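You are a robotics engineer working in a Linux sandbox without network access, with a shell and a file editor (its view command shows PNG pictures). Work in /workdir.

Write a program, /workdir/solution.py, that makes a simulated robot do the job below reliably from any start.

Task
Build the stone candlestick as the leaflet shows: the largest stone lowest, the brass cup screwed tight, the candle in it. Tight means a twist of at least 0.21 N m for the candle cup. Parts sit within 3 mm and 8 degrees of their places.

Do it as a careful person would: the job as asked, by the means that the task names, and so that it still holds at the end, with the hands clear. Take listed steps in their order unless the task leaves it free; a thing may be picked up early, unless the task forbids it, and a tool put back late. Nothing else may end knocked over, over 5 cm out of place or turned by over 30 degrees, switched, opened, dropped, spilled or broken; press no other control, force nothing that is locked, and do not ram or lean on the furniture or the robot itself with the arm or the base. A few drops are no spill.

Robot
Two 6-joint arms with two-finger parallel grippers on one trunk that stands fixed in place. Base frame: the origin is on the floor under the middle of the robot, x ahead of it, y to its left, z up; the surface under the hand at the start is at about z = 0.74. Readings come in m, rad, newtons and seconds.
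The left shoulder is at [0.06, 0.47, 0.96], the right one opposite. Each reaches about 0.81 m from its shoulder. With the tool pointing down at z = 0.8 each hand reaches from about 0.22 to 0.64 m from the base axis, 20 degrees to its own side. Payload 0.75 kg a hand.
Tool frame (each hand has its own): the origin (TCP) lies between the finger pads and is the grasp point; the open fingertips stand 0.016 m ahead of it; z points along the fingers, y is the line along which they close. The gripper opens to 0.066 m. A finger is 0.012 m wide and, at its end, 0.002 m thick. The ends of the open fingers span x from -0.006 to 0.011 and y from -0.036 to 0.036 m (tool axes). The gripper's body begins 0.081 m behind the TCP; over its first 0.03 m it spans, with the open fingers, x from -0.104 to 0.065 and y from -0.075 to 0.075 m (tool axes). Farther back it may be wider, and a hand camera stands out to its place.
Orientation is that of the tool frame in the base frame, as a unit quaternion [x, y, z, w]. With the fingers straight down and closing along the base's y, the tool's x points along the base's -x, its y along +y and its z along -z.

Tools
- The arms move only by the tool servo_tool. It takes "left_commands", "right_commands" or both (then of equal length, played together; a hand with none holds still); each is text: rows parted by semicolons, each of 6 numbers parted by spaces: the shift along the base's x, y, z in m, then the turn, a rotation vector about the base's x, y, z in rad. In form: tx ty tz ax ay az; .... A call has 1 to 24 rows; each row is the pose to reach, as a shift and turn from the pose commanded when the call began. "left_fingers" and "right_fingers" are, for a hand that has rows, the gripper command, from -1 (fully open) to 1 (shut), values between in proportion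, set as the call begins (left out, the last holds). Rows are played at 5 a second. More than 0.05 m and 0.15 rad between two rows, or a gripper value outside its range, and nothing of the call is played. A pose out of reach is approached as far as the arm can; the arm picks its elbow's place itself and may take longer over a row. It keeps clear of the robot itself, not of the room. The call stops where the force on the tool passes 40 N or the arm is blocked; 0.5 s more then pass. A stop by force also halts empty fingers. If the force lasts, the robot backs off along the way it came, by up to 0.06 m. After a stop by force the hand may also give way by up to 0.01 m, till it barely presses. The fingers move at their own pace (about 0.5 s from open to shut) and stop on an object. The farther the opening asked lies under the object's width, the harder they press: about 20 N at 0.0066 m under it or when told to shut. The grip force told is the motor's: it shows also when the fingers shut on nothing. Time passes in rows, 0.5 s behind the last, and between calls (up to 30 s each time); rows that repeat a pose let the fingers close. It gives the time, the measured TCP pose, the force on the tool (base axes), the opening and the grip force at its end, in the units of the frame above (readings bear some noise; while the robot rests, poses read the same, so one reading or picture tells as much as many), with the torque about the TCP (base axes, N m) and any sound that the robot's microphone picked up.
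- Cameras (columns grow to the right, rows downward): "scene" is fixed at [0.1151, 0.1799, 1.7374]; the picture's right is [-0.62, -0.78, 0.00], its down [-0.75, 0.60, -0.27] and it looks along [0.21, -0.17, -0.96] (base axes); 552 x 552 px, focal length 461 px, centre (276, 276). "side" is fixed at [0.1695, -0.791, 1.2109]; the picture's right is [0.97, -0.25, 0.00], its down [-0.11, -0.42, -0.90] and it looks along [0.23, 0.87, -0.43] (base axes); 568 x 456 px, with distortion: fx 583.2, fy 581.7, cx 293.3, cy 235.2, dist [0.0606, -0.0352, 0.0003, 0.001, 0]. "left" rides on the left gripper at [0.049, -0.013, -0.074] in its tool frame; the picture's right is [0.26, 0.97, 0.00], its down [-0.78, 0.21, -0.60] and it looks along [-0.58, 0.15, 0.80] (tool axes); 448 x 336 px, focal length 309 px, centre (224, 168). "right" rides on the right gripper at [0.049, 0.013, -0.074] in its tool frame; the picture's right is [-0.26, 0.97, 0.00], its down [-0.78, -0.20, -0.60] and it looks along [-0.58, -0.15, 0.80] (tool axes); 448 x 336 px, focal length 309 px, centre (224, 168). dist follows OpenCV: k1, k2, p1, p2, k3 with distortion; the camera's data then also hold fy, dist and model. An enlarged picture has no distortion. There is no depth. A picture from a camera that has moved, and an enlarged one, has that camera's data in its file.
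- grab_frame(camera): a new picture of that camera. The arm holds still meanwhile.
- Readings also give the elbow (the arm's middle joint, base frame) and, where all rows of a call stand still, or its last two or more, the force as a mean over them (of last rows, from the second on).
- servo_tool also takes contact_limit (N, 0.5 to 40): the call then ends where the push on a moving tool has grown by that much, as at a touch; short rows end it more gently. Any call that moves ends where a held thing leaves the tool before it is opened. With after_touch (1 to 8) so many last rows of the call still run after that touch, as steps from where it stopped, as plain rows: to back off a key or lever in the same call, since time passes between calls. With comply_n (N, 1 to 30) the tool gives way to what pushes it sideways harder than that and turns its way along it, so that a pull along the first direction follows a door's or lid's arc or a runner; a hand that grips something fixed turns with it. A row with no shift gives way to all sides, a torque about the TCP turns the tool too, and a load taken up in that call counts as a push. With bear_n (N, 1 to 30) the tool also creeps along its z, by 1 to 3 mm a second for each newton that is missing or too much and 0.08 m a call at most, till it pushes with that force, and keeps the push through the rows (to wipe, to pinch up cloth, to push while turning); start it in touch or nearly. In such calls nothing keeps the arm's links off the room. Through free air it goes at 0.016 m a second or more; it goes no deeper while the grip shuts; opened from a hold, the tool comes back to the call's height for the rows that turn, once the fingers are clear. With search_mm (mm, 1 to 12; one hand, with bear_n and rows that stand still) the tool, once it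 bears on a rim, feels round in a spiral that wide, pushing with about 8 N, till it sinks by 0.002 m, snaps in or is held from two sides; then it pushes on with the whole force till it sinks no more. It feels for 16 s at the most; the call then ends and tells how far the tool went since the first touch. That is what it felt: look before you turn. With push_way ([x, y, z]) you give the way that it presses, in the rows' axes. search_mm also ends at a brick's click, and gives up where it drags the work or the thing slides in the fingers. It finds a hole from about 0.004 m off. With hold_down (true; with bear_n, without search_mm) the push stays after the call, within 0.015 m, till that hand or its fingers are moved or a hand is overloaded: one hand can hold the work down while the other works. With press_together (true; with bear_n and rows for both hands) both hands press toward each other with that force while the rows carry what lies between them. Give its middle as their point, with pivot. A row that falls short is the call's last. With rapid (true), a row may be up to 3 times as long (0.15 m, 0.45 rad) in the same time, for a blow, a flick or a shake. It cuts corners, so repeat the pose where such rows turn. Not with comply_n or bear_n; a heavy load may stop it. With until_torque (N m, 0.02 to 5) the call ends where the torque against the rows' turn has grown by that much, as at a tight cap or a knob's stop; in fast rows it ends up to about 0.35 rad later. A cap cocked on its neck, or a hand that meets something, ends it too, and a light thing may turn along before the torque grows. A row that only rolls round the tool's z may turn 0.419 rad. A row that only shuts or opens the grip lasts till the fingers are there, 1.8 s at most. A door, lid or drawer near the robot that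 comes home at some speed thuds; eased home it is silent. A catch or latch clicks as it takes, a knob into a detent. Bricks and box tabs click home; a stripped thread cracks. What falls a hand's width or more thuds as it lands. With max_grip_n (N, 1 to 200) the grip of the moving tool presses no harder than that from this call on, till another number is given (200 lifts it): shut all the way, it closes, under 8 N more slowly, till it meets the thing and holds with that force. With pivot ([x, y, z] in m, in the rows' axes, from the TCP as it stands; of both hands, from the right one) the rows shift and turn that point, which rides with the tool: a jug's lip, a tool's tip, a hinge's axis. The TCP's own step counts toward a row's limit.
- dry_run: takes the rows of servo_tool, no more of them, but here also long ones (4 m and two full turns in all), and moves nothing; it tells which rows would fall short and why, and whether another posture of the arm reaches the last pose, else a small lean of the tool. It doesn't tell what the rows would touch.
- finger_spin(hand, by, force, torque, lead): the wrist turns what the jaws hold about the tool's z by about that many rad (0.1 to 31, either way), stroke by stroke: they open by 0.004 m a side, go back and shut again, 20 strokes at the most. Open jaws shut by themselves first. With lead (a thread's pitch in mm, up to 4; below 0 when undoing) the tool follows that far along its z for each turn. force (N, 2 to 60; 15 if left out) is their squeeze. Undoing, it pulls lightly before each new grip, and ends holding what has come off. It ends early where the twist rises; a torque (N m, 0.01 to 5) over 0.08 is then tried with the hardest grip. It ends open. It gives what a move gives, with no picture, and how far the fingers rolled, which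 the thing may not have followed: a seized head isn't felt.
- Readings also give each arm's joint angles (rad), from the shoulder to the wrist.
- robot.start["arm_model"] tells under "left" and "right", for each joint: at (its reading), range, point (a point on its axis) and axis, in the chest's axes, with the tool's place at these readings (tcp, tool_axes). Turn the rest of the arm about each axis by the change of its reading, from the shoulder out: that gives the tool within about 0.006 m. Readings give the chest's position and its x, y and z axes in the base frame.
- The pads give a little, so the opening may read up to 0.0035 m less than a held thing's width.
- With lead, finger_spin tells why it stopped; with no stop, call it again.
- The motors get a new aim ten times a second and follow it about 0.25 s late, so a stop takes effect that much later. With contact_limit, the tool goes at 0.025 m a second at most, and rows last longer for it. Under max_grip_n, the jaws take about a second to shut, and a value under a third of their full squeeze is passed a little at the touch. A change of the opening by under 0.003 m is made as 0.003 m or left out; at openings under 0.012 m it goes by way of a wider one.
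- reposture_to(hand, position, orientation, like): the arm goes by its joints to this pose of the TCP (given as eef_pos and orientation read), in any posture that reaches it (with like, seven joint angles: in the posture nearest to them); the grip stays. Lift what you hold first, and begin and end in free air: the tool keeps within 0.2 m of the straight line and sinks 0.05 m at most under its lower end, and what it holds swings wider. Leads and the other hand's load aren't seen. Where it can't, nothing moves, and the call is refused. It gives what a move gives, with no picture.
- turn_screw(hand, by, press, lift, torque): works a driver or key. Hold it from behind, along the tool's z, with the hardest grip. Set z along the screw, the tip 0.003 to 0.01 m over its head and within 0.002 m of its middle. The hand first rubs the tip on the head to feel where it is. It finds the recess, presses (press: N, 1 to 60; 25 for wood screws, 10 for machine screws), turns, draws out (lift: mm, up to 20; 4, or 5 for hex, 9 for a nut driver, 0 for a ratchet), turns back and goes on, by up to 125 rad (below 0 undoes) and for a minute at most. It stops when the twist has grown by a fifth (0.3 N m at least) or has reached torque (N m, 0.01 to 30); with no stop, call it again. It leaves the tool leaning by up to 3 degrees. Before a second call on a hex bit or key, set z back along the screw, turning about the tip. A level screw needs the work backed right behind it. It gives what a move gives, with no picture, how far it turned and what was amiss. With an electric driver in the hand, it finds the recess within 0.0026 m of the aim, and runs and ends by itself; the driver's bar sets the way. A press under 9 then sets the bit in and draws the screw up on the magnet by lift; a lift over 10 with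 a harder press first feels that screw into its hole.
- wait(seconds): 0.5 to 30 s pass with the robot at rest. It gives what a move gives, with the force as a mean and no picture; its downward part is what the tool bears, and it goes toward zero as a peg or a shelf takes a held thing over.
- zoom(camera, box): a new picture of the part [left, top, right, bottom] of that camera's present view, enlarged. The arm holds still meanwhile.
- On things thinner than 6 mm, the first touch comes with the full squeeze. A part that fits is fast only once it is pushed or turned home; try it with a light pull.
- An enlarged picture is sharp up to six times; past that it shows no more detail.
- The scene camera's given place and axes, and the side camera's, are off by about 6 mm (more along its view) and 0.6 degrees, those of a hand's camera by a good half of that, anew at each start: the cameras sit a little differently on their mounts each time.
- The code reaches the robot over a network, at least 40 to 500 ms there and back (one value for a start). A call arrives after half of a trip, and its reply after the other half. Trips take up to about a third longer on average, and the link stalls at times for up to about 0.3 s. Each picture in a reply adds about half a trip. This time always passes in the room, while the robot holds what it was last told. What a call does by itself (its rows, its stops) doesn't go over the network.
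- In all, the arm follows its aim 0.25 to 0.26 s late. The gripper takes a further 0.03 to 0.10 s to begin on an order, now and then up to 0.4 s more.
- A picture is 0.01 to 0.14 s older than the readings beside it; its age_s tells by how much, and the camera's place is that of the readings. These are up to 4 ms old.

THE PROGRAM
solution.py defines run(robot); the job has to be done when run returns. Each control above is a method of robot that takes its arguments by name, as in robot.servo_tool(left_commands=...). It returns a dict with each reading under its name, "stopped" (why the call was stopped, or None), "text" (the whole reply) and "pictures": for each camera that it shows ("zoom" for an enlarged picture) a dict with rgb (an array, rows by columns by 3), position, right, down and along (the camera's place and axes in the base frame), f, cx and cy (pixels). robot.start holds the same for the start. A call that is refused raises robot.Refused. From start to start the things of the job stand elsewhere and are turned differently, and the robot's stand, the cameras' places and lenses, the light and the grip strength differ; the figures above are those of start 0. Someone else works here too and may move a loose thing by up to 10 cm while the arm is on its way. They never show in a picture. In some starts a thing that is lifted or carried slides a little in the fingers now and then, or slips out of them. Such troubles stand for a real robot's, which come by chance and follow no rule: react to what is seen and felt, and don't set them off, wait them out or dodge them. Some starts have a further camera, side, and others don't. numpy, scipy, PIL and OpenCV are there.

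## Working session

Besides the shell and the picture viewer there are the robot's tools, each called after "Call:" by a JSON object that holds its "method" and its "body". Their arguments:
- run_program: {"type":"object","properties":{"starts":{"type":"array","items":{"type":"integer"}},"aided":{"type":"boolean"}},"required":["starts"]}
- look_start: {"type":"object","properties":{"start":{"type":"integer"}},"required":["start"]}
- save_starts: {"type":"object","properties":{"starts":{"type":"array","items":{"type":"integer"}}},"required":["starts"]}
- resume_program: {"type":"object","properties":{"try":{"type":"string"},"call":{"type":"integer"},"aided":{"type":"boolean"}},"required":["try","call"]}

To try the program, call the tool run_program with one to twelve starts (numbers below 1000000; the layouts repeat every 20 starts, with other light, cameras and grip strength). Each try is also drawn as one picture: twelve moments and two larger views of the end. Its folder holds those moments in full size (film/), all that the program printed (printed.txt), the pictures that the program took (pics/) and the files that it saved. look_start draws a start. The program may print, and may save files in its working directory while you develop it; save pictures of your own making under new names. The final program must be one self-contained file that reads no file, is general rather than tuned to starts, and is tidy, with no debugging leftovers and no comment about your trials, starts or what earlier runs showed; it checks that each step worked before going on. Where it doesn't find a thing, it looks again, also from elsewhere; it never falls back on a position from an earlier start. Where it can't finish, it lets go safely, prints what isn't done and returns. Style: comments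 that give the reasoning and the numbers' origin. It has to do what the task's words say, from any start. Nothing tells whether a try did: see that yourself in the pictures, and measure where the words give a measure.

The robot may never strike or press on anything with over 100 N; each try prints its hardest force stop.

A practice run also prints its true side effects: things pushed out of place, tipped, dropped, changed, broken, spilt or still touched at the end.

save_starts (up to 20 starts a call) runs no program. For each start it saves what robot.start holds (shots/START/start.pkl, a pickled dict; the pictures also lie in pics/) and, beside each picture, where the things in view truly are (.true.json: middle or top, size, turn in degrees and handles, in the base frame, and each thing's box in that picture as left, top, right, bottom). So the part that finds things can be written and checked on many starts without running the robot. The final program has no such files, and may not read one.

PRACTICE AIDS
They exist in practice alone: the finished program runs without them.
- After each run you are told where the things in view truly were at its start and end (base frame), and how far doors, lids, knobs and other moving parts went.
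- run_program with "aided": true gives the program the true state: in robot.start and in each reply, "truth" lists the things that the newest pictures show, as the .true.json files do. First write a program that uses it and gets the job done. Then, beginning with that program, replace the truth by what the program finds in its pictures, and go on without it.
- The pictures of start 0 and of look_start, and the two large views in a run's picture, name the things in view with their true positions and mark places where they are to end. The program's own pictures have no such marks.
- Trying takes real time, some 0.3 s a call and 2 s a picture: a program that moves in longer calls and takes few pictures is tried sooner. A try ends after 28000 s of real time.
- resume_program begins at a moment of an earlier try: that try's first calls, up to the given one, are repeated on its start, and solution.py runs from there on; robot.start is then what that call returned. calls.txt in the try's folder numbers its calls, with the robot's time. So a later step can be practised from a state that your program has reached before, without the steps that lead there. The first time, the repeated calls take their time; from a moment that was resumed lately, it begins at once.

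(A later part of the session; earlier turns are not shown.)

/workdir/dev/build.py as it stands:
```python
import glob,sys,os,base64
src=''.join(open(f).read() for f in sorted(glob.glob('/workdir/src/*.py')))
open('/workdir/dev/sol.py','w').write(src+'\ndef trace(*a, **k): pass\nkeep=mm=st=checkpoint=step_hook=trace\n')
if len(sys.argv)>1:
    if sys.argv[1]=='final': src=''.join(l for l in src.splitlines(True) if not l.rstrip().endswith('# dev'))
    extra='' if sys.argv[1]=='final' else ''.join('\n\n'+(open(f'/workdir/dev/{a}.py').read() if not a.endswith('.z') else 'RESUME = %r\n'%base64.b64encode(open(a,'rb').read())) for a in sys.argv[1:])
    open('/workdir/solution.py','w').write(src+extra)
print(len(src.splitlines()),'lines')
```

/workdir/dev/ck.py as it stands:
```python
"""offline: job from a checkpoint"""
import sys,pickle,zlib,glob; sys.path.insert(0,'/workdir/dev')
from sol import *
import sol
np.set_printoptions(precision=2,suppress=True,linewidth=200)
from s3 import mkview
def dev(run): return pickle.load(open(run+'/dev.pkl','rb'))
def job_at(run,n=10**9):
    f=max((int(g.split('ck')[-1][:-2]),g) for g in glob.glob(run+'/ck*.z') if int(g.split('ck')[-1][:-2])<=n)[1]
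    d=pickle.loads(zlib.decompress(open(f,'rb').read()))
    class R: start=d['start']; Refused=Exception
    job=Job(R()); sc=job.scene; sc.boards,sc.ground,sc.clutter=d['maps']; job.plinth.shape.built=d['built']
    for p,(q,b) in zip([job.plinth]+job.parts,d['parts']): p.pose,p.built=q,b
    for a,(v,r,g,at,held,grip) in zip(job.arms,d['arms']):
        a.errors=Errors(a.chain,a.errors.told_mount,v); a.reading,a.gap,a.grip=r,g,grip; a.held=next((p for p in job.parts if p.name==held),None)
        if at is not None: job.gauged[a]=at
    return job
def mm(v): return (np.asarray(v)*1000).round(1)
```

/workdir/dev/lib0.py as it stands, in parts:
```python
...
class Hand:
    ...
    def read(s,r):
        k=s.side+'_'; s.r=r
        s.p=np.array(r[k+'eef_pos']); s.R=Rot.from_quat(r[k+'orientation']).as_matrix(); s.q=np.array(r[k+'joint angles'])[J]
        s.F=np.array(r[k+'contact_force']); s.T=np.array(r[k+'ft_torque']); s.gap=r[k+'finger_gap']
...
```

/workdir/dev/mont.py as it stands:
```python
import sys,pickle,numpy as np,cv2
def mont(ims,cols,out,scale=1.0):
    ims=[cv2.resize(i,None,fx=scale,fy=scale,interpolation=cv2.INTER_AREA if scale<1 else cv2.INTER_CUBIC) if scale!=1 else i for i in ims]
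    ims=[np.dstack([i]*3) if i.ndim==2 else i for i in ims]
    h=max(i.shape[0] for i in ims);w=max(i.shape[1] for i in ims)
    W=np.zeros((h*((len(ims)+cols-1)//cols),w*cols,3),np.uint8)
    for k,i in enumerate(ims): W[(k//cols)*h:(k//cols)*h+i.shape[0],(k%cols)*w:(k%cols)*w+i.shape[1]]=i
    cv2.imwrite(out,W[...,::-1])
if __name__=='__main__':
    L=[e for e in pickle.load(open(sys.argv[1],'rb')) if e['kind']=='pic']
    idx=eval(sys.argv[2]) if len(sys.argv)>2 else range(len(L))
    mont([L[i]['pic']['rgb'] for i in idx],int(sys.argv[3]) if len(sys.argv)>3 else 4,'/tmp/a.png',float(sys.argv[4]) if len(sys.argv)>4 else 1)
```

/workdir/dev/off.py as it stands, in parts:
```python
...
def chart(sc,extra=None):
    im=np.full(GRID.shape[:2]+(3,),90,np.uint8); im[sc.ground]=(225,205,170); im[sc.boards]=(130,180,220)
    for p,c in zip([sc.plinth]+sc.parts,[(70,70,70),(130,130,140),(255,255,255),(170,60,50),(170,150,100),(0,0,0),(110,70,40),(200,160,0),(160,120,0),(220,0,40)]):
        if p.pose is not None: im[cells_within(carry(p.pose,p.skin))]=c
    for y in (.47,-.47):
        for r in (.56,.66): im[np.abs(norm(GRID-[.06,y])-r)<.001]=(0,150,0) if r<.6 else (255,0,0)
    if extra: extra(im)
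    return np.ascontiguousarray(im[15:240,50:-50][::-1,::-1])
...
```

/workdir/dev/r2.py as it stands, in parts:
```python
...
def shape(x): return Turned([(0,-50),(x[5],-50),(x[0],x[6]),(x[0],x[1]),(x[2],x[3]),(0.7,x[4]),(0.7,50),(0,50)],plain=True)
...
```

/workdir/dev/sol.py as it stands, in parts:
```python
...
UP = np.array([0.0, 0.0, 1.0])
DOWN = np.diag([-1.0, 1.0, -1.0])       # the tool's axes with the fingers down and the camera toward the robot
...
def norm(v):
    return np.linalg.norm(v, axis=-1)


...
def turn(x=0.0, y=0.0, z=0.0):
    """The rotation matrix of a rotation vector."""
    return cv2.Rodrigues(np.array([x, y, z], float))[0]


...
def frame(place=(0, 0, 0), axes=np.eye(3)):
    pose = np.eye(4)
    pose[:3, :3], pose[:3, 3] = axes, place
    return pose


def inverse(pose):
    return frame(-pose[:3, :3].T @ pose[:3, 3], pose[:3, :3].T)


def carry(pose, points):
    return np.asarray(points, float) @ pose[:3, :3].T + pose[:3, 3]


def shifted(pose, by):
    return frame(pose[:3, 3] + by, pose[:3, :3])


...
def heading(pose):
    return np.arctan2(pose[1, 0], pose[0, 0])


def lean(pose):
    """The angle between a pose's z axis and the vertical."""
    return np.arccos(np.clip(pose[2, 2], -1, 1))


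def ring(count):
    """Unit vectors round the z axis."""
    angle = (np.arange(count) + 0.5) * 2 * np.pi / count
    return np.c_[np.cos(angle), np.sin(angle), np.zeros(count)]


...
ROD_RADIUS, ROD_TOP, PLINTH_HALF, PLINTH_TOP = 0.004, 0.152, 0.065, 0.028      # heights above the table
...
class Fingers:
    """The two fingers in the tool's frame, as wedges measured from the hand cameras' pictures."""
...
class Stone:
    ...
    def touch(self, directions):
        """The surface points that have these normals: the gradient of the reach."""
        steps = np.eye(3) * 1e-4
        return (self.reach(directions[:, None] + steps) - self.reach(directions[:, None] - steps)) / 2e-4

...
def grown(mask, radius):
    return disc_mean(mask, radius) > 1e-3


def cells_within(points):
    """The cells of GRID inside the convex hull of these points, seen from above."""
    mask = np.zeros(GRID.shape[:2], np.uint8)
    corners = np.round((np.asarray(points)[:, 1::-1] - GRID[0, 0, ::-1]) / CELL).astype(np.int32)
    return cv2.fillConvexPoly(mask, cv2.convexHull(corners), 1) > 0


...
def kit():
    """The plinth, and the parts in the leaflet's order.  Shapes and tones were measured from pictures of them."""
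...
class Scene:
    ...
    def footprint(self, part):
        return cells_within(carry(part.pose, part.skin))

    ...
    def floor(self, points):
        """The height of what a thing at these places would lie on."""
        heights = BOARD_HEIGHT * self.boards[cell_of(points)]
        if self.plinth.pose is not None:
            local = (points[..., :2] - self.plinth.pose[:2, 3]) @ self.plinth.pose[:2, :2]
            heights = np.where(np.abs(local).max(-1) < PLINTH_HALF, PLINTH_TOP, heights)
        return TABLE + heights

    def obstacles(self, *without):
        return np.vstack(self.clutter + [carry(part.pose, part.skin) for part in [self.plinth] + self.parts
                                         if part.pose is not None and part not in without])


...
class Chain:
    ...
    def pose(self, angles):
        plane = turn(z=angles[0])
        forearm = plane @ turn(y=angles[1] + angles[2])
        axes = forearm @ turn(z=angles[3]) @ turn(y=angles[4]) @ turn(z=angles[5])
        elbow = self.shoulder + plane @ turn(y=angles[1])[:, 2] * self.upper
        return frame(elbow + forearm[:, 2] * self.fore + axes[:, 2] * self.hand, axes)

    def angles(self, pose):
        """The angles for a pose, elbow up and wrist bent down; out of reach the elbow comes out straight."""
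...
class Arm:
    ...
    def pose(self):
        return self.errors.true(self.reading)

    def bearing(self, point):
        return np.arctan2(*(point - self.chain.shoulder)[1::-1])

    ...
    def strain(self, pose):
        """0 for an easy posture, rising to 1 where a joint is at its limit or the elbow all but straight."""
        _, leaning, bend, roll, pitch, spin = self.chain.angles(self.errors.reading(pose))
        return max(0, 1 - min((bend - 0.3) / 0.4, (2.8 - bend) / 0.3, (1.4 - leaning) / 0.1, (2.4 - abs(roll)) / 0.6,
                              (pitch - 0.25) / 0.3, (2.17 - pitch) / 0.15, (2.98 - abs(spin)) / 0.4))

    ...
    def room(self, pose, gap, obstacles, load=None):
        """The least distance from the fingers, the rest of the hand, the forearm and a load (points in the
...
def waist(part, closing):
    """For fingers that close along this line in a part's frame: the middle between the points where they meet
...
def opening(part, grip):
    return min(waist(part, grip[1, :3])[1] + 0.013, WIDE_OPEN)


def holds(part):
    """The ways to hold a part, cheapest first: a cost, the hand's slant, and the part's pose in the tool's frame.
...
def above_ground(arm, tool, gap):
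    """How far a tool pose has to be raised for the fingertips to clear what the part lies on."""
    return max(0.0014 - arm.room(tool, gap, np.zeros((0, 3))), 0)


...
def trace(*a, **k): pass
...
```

View /tmp/a.png

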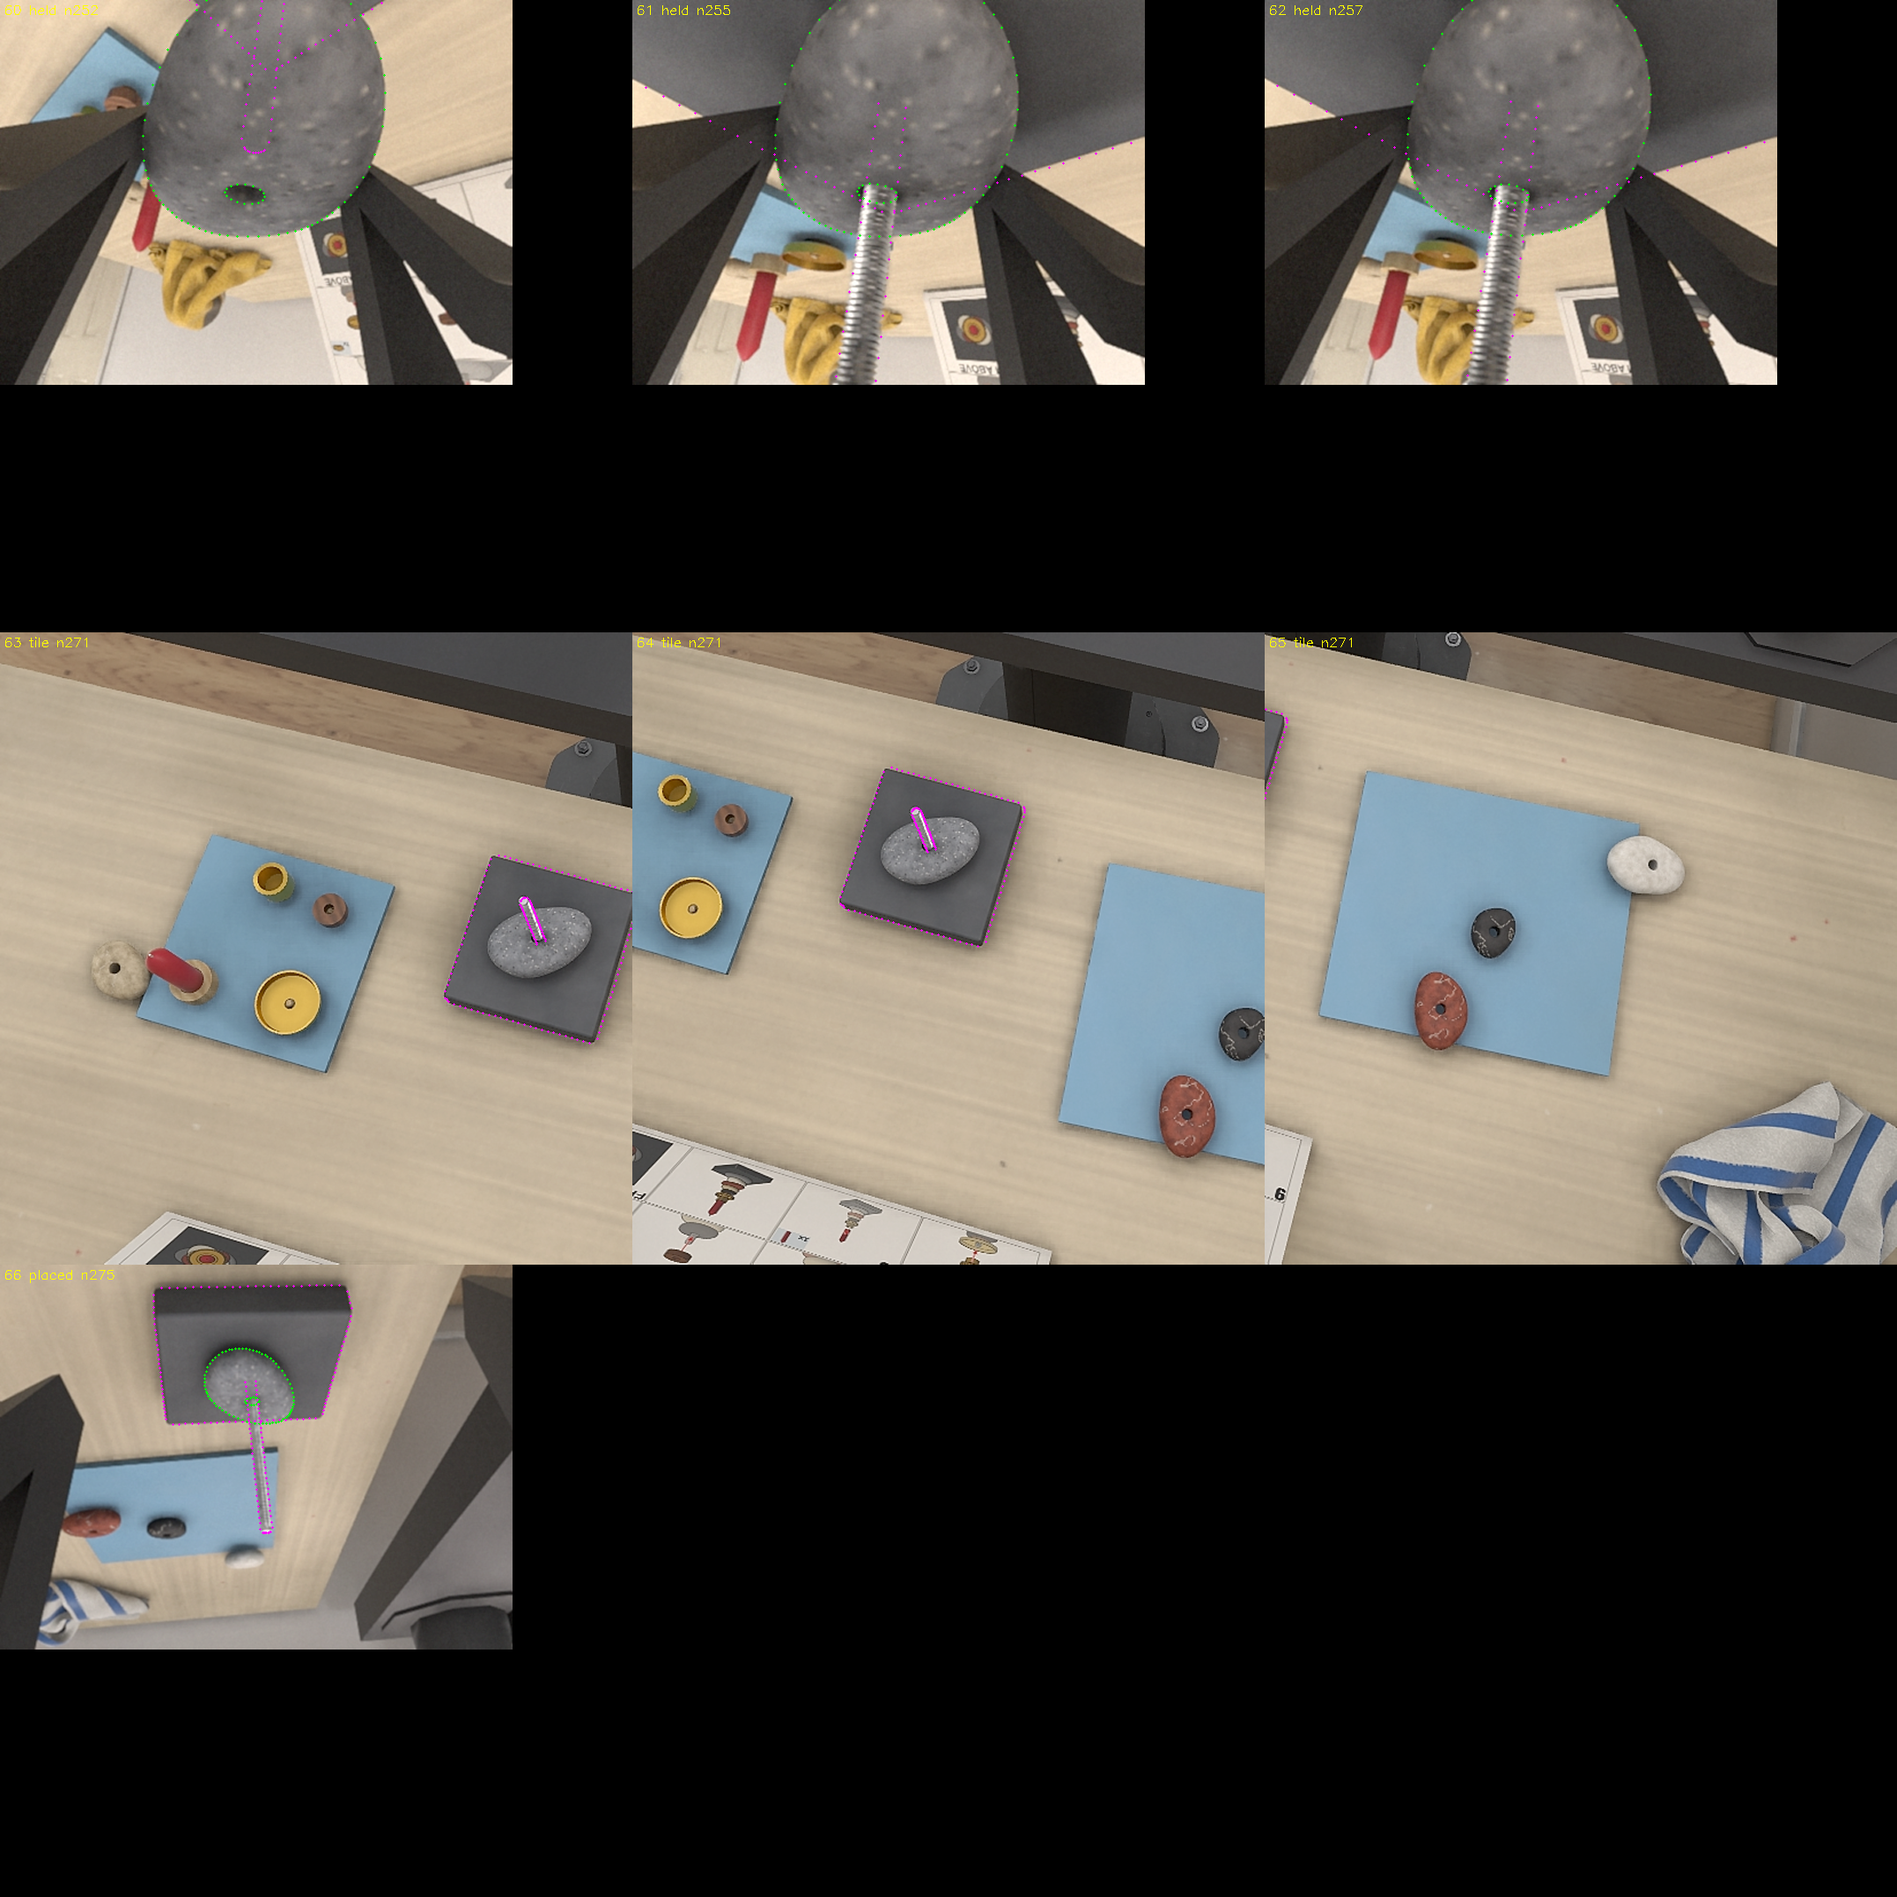

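```bash
cd /workdir && cat > dev/h1.py <<'E'
from ck import *
import re
for run in sorted(glob.glob('runs/025_start*')+glob.glob('runs/019_start*')):
    D=dev(run); L=open(run+'/trace.txt').read().splitlines()
    for l in L:
        m=re.match(r'(\d+)\s+lower ([\d.-]+) of ([\d.-]+)',l)
        if m:
            d=[d for d in D if d['n']==int(m[1]) and d['tag']=='held']
            if d and d[0]['part'] in('grey stone','white stone'):
                d=d[0]; tip=carry(inverse(d['tool']),d['plinth'][:3,3]+UP*ROD_TOP)
                print(run[5:],d['part'][:4],m[1],m[2],m[3],'tip in tool',mm(tip),'slant',np.degrees(lean(d['tool']@frame(axes=DOWN))).round(1), '<<<' if float(m[2])>2.9 else '')
E
python3 dev/build.py; python3 dev/h1.py
```

```text
1869 lines
025_start0 grey 209 0.8 20.8 tip in tool [-29.8   0.4 -74.8] slant 23.3 
025_start0 whit 254 0.1 0.1 tip in tool [-31.3 -13.4 -71.9] slant 19.3 
025_start1 grey 237 0.6 0.6 tip in tool [-48.5   1.4 -90.7] slant 25.8 
025_start1 whit 282 0.0 -0.8 tip in tool [-36.1   0.5 -71.3] slant 21.5 
025_start10 grey 200 0.5 18.5 tip in tool [-25.3  -2.3 -74.5] slant 20.4 
025_start10 whit 260 7.2 7.2 tip in tool [-15.3   1.6 -69. ] slant 13.2 <<<
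025_start10 whit 262 2.7 4.7 tip in tool [-15.6   1.3 -72. ] slant 13.6 
025_start11 grey 214 0.0 0.6 tip in tool [-62.3  -3.9 -83.4] slant 36.7 
025_start11 whit 265 0.0 0.0 tip in tool [-27.2  -0.2 -72.3] slant 20.8 
025_start14 grey 152 1.0 3.0 tip in tool [-48.8 -15.2 -83.1] slant 27.8 
025_start14 whit 203 0.0 -0.9 tip in tool [-30.    1.5 -75.8] slant 17.0 
025_start18 grey 149 0.6 2.6 tip in tool [-50.6   1.6 -89.4] slant 26.2 
025_start18 whit 197 0.0 0.0 tip in tool [-41.1  -2.8 -70.5] slant 26.0 
025_start2 grey 259 11.1 13.1 tip in tool [-37.6   0.1 -85.1] slant 26.5 <<<
025_start2 grey 261 11.0 13.0 tip in tool [-37.7   0.4 -85.2] slant 26.7 <<<
025_start2 grey 263 10.4 12.4 tip in tool [-37.9   2.3 -85.4] slant 27.1 <<<
025_start2 whit 311 0.0 -1.1 tip in tool [-27.3  14.8 -67.9] slant 19.2 
025_start3 grey 255 10.4 10.4 tip in tool [-39.3   0.4 -84.5] slant 26.8 <<<
025_start3 grey 257 10.6 10.6 tip in tool [-39.3   0.2 -84.4] slant 27.0 <<<
025_start3 whit 323 0.2 0.2 tip in tool [-31.9  -0.  -75. ] slant 25.4 
025_start4 grey 157 0.1 2.1 tip in tool [-48.5  16.6 -85.3] slant 27.5 
025_start4 whit 209 0.0 0.0 tip in tool [-28.    0.3 -74.9] slant 17.3 
025_start5 grey 236 0.0 -0.4 tip in tool [-49.3   0.3 -92.8] slant 25.9 
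025_start5 whit 284 1.8 5.8 tip in tool [-15.7  -1.2 -72.2] slant 18.2 
025_start7 grey 200 4.6 4.6 tip in tool [-38.2  -9.8 -85.3] slant 25.3 <<<
025_start7 grey 202 4.6 4.6 tip in tool [-38.7 -10.2 -85. ] slant 25.8 <<<
025_start7 grey 204 4.7 4.7 tip in tool [-38.6 -10.2 -85.2] slant 26.0 <<<
025_start7 whit 286 0.0 -0.3 tip in tool [-44.9   0.2 -66.5] slant 29.1 
```

```bash
cd /workdir && cat dev/p1.py; cat > dev/h2.py <<'E'
from ck import *
from off import chart
from mont import *
j=job_at('runs/025_start19',8)
for p in j.parts[:3:2]: p.pose=None
pl=j.plinth; spot=np.array([.38,-.04]); ob=j.scene.obstacles(pl)
for a in j.arms:
  for pitch in (.6,.7,.8):
    axes = turn(z=a.bearing(pl.pose[:3, 3])) @ turn(y=-pitch) @ DOWN
    first = frame(pl.pose[:3, 3] + UP * .065, axes)
    T=[shifted(first, np.r_[spot - pl.pose[:2, 3], 0] * s) for s in (0, 0.5, 1)]
    print(a.side,pitch,[(round(a.strain(t),2),round(a.room(t,.03,ob)*1000)) for t in T], a.chain.angles(T[0]))
j=job_at('runs/025_start19',8)
ims=[chart(j.scene),chart(job_at('runs/025_start0',258).scene),chart(job_at('runs/025_start7',290).scene)]
cv2.imwrite('/tmp/a.png',cv2.resize(np.vstack(ims),None,fx=1.5,fy=1.5)[...,::-1])
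E
python3 dev/h2.py
```

```text
from off import *
import time
def job_of(n):
    r,sc,arms=scene_of(n); j=Job(r); j.scene=sc; j.plinth,j.parts=sc.plinth,sc.parts; j.cup,j.candle=j.parts[-2:]
    for a in j.arms: a.scene=sc
    T={}
    for e in LOG(n):
        if e.get('tag')=='tile': T.update(truth(e))
    sm=cv2.GaussianBlur(sc.boards.astype(np.float32),(0,0),6); gx,gy=np.gradient(sm)
    for p in j.parts[:5]:
        t=T.get(p.name.split()[0])
        if t is None: continue
        c=cell_of(p.pose[:3,3]); g=unit(np.array([gx[c],gy[c],0.])); p.pose[2,3]=t['centre'][2]
        if t.get('tilt'): p.pose=nudged(p.pose,np.r_[0,0,0,np.cross(g,UP)*np.radians(t['tilt'])])
    return j
if __name__=='__main__':
  for n in eval(sys.argv[1]) if len(sys.argv)>1 else range(20):
    j=job_of(n); t=time.time(); spot,strip,bl=j.good_spot(); here=j.plinth.pose[:2,3].copy(); t1=time.time()-t
    j.plinth.pose=shifted(j.plinth.pose,np.r_[spot-here,0]); o=''
    for p in j.parts:
        if p.pose is None: continue
        h=j.best_hold(p) if p not in bl else None
        o+=' %s%s:%s'%(p.name[:3],'(%d)'%np.degrees(lean(p.pose)) if lean(p.pose)>.03 else '','--' if p in bl else 'NONE' if h is None else '%s%.1f/%d'%(h[1].side[0],h[0],np.degrees(lean(inverse(h[2])@frame(axes=DOWN))).round()))
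        p.pose=j.on_axis(p,j.seat(p)); p.built=True
    print(n,(spot*100).round(),round(norm(spot-here)*100),[round(norm(spot-a.chain.shoulder[:2]),2).item() for a in j.arms],o,'%.1fs'%(time.time()-t))
left 0.6 [(np.float64(2.55), 19), (0, 19), (np.float64(0.62), 47)] [-0.92  1.55  0.   -0.    0.99  0.  ]
left 0.7 [(np.float64(1.57), 19), (np.float64(0.56), 19), (np.float64(1.15), 47)] [-0.92  1.46  0.24  0.    0.75 -0.  ]
left 0.8 [(np.float64(0.51), 20), (np.float64(1.14), 20), (np.float64(1.54), 48)] [-0.92  1.35  0.5  -0.    0.49  0.  ]
right 0.6 [(np.float64(0.93), 19), (np.float64(1.03), 19), (np.float64(0.9), 47)] [ 0.68  0.84  1.43 -0.    0.27  0.  ]
right 0.7 [(np.float64(1.49), 19), (np.float64(1.44), 19), (np.float64(1.11), 47)] [ 0.68  0.83  1.51 -0.    0.1  -0.  ]
right 0.8 [(np.float64(2.24), 20), (np.float64(1.31), 20), (np.float64(0.96), 48)] [0.68 0.83 1.58 3.14 0.06 3.14]
```

View /tmp/a.png

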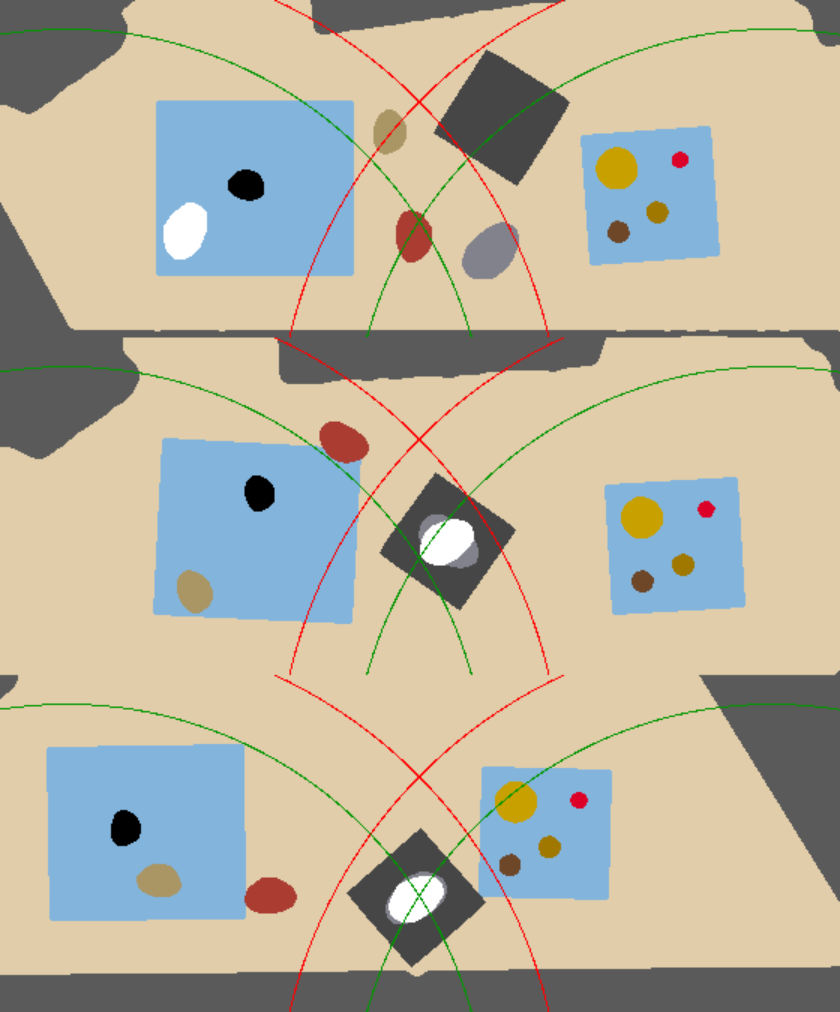

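```bash
cd /workdir && cat > dev/h3.py <<'E'
from ck import *
from off import chart
run='runs/025_start0'; j=job_at(run,258); D=dev(run); p=j.parts[2]; a=j.left; sc=j.scene
for n in (268,283,320):
    p.pose=[d for d in D if d['tag']=='exam' and d['n']==n][0]['fit']; ob=sc.obstacles(p)
    print(n,mm(p.pose[:3,3]),'heading',np.degrees(heading(p.pose)).round(),'bearing',np.degrees(a.bearing(p.pose[:3,3])).round(),'dist',norm(p.pose[:2,3]-a.chain.shoulder[:2]))
    k=0
    for cost,slant,grip in holds(p):
        tool,gap=p.pose@inverse(grip),opening(p,grip)
        for a2 in j.arms:
          if a2.strain(tool)<1:
            lift=above_ground(a2,tool,gap); t=shifted(tool,UP*lift)
            w=carry(inverse(t)@p.pose,waist(p,grip[1,:3])[0])
            if k<12: print('  ',a2.side,round(cost,2),slant,'lift',mm(lift),'waist',mm(w),[(round(float(a2.strain(shifted(t,UP*h))),2),round(1000*a2.room(shifted(t,UP*h),gap,ob))) for h in (0,.02,.04)])
            k+=1
    print(k)
middle, skin = p.pose[:3, 3], carry(p.pose, p.skin); gap=1.1*p.half[1]; part=p; scene=sc; arm=a
taken = grown(scene.taken(part) | ~scene.ground, 0.003) & ~grown(scene.footprint(part), 0.006)
for way in ring(16):
    o=[]
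    if (cells_within(np.vstack([skin, skin + 0.045 * way])) & taken).any(): print(way,'taken'); continue
    for facing, pitch, behind in itertools.product((1, -1), (0, 0.3, 0.6, -0.3), (0.006, 0.016)):
        axes = turn(z=np.arctan2(*facing * way[1::-1])) @ turn(y=-pitch) @ DOWN
        tips = middle + way * (((skin - middle) @ way).min() - behind - 0.005)
        path = tips + np.outer(np.linspace(0, behind + 0.047, 8), way)
        path[:, 2] = scene.floor(path).max() + 0.005
        start, end = (frame(place - axes @ Fingers.tip.mean(0), axes) for place in path[[0, -1]])
        if arm.strain(start)<1 and arm.strain(end)<1: o.append((facing,pitch,behind,int(path[0,2]*1000),round(1000*arm.room(start,gap,np.vstack([ob,skin]))),round(1000*arm.room(end,gap,ob))))
    print(way,o)
E
python3 dev/h3.py
```

```text
268 [517.4 100.2 754.6] heading 59.0 bearing -39.0 dist 0.5880469480791453
0
283 [557.7 112.  748.6] heading 73.0 bearing -36.0 dist 0.6130039875373449
   left 0.84 (0, 0.15) lift 3.9 waist [ 3.  -0.6 13.7] [(0.63, 1), (0.64, 5), (0.69, 10)]
   left 0.84 (0, -0.15) lift 3.8 waist [ 3.   0.6 13.6] [(0.56, 1), (0.57, 4), (0.62, 9)]
   left 0.88 (0.15, 0.15) lift 3.9 waist [ 3.9 -0.6 14.3] [(0.33, 1), (0.34, 3), (0.37, 8)]
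   left 0.92 (-0.2, -0.15) lift 3.9 waist [ 1.8  0.6 14.2] [(0.21, 0), (0.22, 0), (0.25, 6)]
   left 1.02 (0.3, 0.15) lift 3.9 waist [ 4.8 -0.6 14.6] [(0.12, 0), (0.13, 1), (0.15, 6)]
   left 1.16 (-0.4, -0.15) lift 3.8 waist [ 0.7  0.5 14. ] [(0.01, 0), (0.0, 0), (0.02, 3)]
   left 1.24 (0.45, 0.15) lift 3.9 waist [ 5.5 -0.5 14.6] [(0.0, 0), (0.0, 0), (0.0, 4)]
   left 1.56 (0.6, 0.15) lift 3.8 waist [ 6.1 -0.4 14.2] [(0.0, 0), (0.0, 0), (0.0, 2)]
   left 1.59 (0, 0.3) lift 5.1 waist [ 3.  -1.5 18.4] [(0.0, 1), (0.0, 19), (0.0, 24)]
   left 1.59 (0, -0.3) lift 5.1 waist [ 3.   1.5 18.4] [(0.0, 1), (0.0, 17), (0.0, 23)]
   left 1.63 (0.15, 0.3) lift 5.1 waist [ 4.4 -1.5 19. ] [(0.0, 1), (0.0, 17), (0.0, 21)]
   left 1.63 (0.15, -0.3) lift 5.1 waist [ 4.4  1.5 19. ] [(0.0, 1), (0.0, 20), (0.02, 26)]
24
320 [573.3 105.9 748.8] heading 82.0 bearing -35.0 dist 0.6291626576448046
   left 0.92 (-0.2, -0.15) lift 3.4 waist [ 1.9  0.5 13.7] [(0.62, 0), (0.63, 0), (0.67, 0)]
   left 1.02 (0.3, 0.15) lift 3.4 waist [ 4.6 -0.5 14.2] [(0.42, 0), (0.43, 0), (0.46, 0)]
   left 1.16 (-0.4, -0.15) lift 3.4 waist [ 0.9  0.4 13.6] [(0.17, 0), (0.16, 0), (0.18, 0)]
   left 1.24 (0.45, 0.15) lift 3.4 waist [ 5.3 -0.4 14.2] [(0.13, 0), (0.12, 0), (0.14, 0)]
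   left 1.56 (0.6, 0.15) lift 3.4 waist [ 5.8 -0.4 13.8] [(0.0, 0), (0.0, 0), (0.0, 0)]
   left 1.59 (0, 0.3) lift 4.6 waist [ 3.  -1.4 17.9] [(0.36, 0), (0.37, 5), (0.4, 11)]
   left 1.59 (0, -0.3) lift 4.6 waist [ 3.   1.4 17.9] [(0.27, 0), (0.28, 4), (0.32, 10)]
   left 1.63 (0.15, 0.3) lift 4.6 waist [ 4.3 -1.3 18.6] [(0.0, 0), (0.0, 5), (0.01, 11)]
   left 1.63 (0.15, -0.3) lift 4.6 waist [ 4.4  1.3 18.6] [(0.85, 0), (0.81, 5), (0.86, 11)]
   left 1.67 (-0.2, -0.3) lift 4.6 waist [ 1.3  1.3 18.4] [(0.0, 0), (0.0, 4), (0.0, 10)]
   left 1.77 (0.3, 0.3) lift 4.6 waist [ 5.5 -1.3 18.8] [(0.0, 0), (0.0, 4), (0.0, 10)]
   left 1.91 (-0.4, -0.3) lift 4.6 waist [-0.2  1.2 18. ] [(0.0, 0), (0.0, 1), (0.0, 3)]
18
[0.98 0.2  0.  ] taken
[0.83 0.56 0.  ] taken
[0.56 0.83 0.  ] taken
[0.2  0.98 0.  ] taken
[-0.2   0.98  0.  ] [(-1, 0.6, 0.006, 745, 0, 0)]
[-0.56  0.83  0.  ] [(-1, 0.6, 0.006, 745, 0, 2), (-1, 0.6, 0.016, 745, 0, 2)]
[-0.83  0.56  0.  ] [(-1, 0.6, 0.006, 745, 0, 2), (-1, 0.6, 0.016, 745, 0, 2)]
[-0.98  0.2   0.  ] [(-1, 0.6, 0.006, 745, 0, 2), (-1, 0.6, 0.016, 745, 0, 2)]
[-0.98 -0.2   0.  ] [(-1, 0.6, 0.006, 745, 0, 2)]
[-0.83 -0.56  0.  ] []
[-0.56 -0.83  0.  ] []
[-0.2  -0.98  0.  ] []
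[ 0.2  -0.98  0.  ] taken
[ 0.56 -0.83  0.  ] taken
[ 0.83 -0.56  0.  ] taken
[ 0.98 -0.2   0.  ] taken
```

```bash
cd /workdir && cat > dev/h4.py <<'E'
from ck import *
import re
K={p.name:p for p in kit()[1]}
for run in sorted(glob.glob('runs/025_start*')):
    D=dev(run); L=open(run+'/trace.txt').read().splitlines()
    for i,l in enumerate(L):
        m=re.match(r'(\d+)\s+waist in tool',l)
        if m:
            d=[d for d in D if d['n']==int(m[1]) and d['tag']=='near'][-1]; p=K[d['part']]
            if not isinstance(p.shape,Stone): continue
            g=inverse(d['tool'])@d['fit']; T=carry(g,p.shape.touch(np.outer([1,-1],g[1,:3])))
            bite=.0156-T[:,2].max(); sk=carry(d['fit'],p.skin)
            if bite<.007: print(run[9:],p.name[:4],m[1],'bite',mm(.0156-T[:,2]),'x',mm(T[:,0]),'roll',np.degrees(g[1,2]).round(),'lean',np.degrees(lean(d['fit'])).round(),'low',mm(sk[:,2].min()),'|',L[i+1][:90])
E
python3 dev/h4.py
```

```text
start0 grey 179 bite [6.6 6.8] x [3.  3.6] roll -0.0 lean 0.0 low 738.5 | 183   in hand 0.92 [0. 0. -0.2] mm [0.2 0.1 -0. ] deg gap 54.5
start0 whit 230 bite [7.1 3.6] x [0.8 3.6] roll -8.0 lean 1.0 low 745.2 | 234   in hand 0.89 [0.4 -0.1 -0.3] mm [0. 0.1 -0.1] deg gap 51.7
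start0 red  294 bite [-3.1  1.8] x [7.8 1.3] roll 16.0 lean 0.0 low 739.2 | 297   [stopped: stopped in row 9 (left hand): the held thing left the tool; the commanded 
start1 red  300 bite [6.2 6.3] x [1.3 1.8] roll 0.0 lean 0.0 low 739.2 | 304   in hand 0.93 [-0.1 0.2 -0.7] mm [-1.5 -0.2 0. ] deg gap 45.3
start1 blac 393 bite [4.8 4.7] x [1.8 1.5] roll -0.0 lean 0.0 low 747.0 | 397   in hand 0.92 [-0.4 0.2 0.2] mm [0.4 -0.2 -0.1] deg gap 36.3
start10 grey 49 bite [4.7 8.7] x [4.8 2.5] roll 9.0 lean 15.0 low 740.8 | 53   in hand 0.92 [-0.2 0.3 -0. ] mm [0.4 -0. 0.1] deg gap 54.8
start10 tan  368 bite [5.7 5.6] x [5.1 4.3] roll -0.0 lean 0.0 low 739.3 | 372   in hand 0.9 [-0.1 -0.3 -0.5] mm [0.7 -0.3 0.6] deg gap 41.2
start10 blac 417 bite [4.7 4.5] x [4.6 4.5] roll -1.0 lean 0.0 low 747.2 | 421   in hand 0.92 [-0.3 0.1 -0.8] mm [1.5 -0.1 -0.3] deg gap 36.2
start11 grey 173 bite [ 6.2 11.1] x [-1.8  7.6] roll -3.0 lean 4.0 low 738.1 | 177   in hand 0.88 [0.8 0. -0.8] mm [1.3 1.5 -0.7] deg gap 55.0
start11 red  283 bite [2.9 5.2] x [3.3 0.5] roll 8.0 lean 0.0 low 747.5 | 287   in hand 0.94 [-0.2 0. -0.3] mm [-0.5 -0.1 0.1] deg gap 45.6
start11 tan  332 bite [ 1. -1.] x [2.7 5. ] roll -7.0 lean 1.0 low 738.4 | 336   in hand 0.94 [-0.1 0.1 -0.5] mm [0.5 0.2 -0.7] deg gap 41.3
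start11 blac 378 bite [6.2 6.1] x [3.1 2.8] roll 0.0 lean 0.0 low 746.8 | 382   in hand 0.9 [-0.4 -0.2 -0.9] mm [-2. -0.4 0.6] deg gap 36.3
start14 grey 122 bite [6.1 5.1] x [-2.   5.5] roll -8.0 lean 0.0 low 747.8 | 126   in hand 0.95 [-0.7 -0.3 0.2] mm [-0.1 -0.1 0.9] deg gap 55.0
start14 tan  267 bite [6.6 6.7] x [1.2 1.4] roll -0.0 lean 0.0 low 747.4 | 271   in hand 0.95 [0. 0. -0.4] mm [-0.9 -0.1 0. ] deg gap 41.3
start14 blac 336 bite [6.3 6.1] x [4.1 3.8] roll -0.0 lean 0.0 low 747.5 | 340   in hand 0.95 [-0.2 -0. -0.3] mm [0.8 -0.4 0. ] deg gap 36.2
start18 red  215 bite [5.6 5.7] x [3.1 3.7] roll -0.0 lean 0.0 low 747.6 | 219   in hand 0.96 [-0.3 0. -0. ] mm [-0.5 -0.1 0.2] deg gap 45.5
start18 tan  256 bite [4.9 5.2] x [5.1 5.4] roll 1.0 lean 0.0 low 747.8 | 260   in hand 0.95 [0.1 -0.3 -0.6] mm [-0.5 0.2 -0. ] deg gap 41.5
start18 blac 300 bite [5.6 5.4] x [3.3 3.1] roll -0.0 lean 0.0 low 747.4 | 304   in hand 0.95 [-0.1 -0. -0.7] mm [-1.6 -0. 0. ] deg gap 36.5
start2 whit 282 bite [-1.5  1.9] x [4.  0.9] roll 8.0 lean 0.0 low 746.0 | 286   in hand 0.81 [-0.3 0. 0.3] mm [0.4 0.1 0.4] deg gap 51.3
start2 tan  387 bite [4.5 4.4] x [4.8 4.8] roll -0.0 lean 0.0 low 747.0 | 391   in hand 0.83 [0. 0.2 -0.3] mm [-0.6 0.2 -0.1] deg gap 41.4
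start2 blac 435 bite [4.7 4.8] x [2.8 2.8] roll 0.0 lean 0.0 low 747.0 | 439   in hand 0.95 [-0.3 0.1 -0.4] mm [-1.1 -0.2 0.7] deg gap 45.0
start3 tan  125 bite [2.7 3.1] x [1.7 2.7] roll 1.0 lean 3.0 low 737.7 | 129   in hand 0.81 [0.2 -0.1 -3.2] mm [2.3 -2.6 3.2] deg gap 41.4
start3 red  343 bite [7.  7.2] x [2.9 3.6] roll 0.0 lean 0.0 low 746.9 | 347   in hand 0.94 [-0.4 0.3 -0.3] mm [-0.1 -0.1 -0.1] deg gap 45.3
start3 blac 441 bite [4.6 4.5] x [3.6 3.5] roll -0.0 lean 0.0 low 747.1 | 445   in hand 0.94 [-0.1 0.1 0.1] mm [-0.3 -0.3 0.3] deg gap 36.3
start4 grey 121 bite [4.9 6.3] x [7.3 1. ] roll 8.0 lean 1.0 low 747.7 | 125   in hand 0.93 [-0.1 0.2 0. ] mm [0.2 0.3 -0.1] deg gap 54.9
start4 whit 178 bite [6.7 6.8] x [3.5 3.8] roll 0.0 lean 0.0 low 746.4 | 182   in hand 0.88 [-0.3 0.2 -0.3] mm [0.6 0. 0. ] deg gap 51.2
start4 tan  274 bite [5.4 5.3] x [3.6 3.6] roll -0.0 lean 0.0 low 747.6 | 278   in hand 0.92 [-0.5 0.1 0.2] mm [0.9 -0.3 0.1] deg gap 41.3
start4 blac 321 bite [3.7 3.6] x [3.5 3.4] roll -0.0 lean 0.0 low 747.1 | 325   in hand 0.96 [-0.5 0.2 -0.3] mm [-1.4 -0.5 0.5] deg gap 36.4
start5 whit 255 bite [7. 7.] x [5.4 5.8] roll -0.0 lean 0.0 low 747.2 | 259   in hand 0.89 [-0.3 -0.2 -0.4] mm [-0.7 -0.2 0.1] deg gap 51.2
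start5 red  305 bite [3.7 6.1] x [3.5 0.7] roll 8.0 lean 0.0 low 747.4 | 309   in hand 0.9 [-0.1 -0.2 -0.2] mm [0.7 0.1 -0.3] deg gap 45.6
start5 tan  366 bite [6.2 6.1] x [3.  3.3] roll -1.0 lean 1.0 low 739.8 | 370   in hand 0.93 [0. -0.1 -0.5] mm [0.5 0.5 -1.1] deg gap 41.2
start5 blac 419 bite [4.3 4.3] x [1.4 1.5] roll -0.0 lean 0.0 low 747.2 | 423   in hand 0.94 [-0.2 -0. 0.1] mm [-0.9 -0.1 0.3] deg gap 36.4
start7 grey 173 bite [4.1 3.6] x [-1.3  6.3] roll -8.0 lean 25.0 low 739.8 | 177   in hand 0.93 [1.1 -0. -0. ] mm [-0.3 0.2 -0.2] deg gap 55.1
start7 whit 224 bite [2.6 6.5] x [2.8 0.9] roll 8.0 lean 16.0 low 738.9 | 228   in hand 0.88 [-0.3 -0.3 -0.4] mm [-0.4 -0. 0.2] deg gap 51.1
start7 whit 260 bite [6.9 7.1] x [3.3 3.5] roll 0.0 lean 1.0 low 739.2 | 264   in hand 0.88 [-0.3 -0.1 -0.3] mm [-0.2 -0.5 -0.5] deg gap 50.8
```

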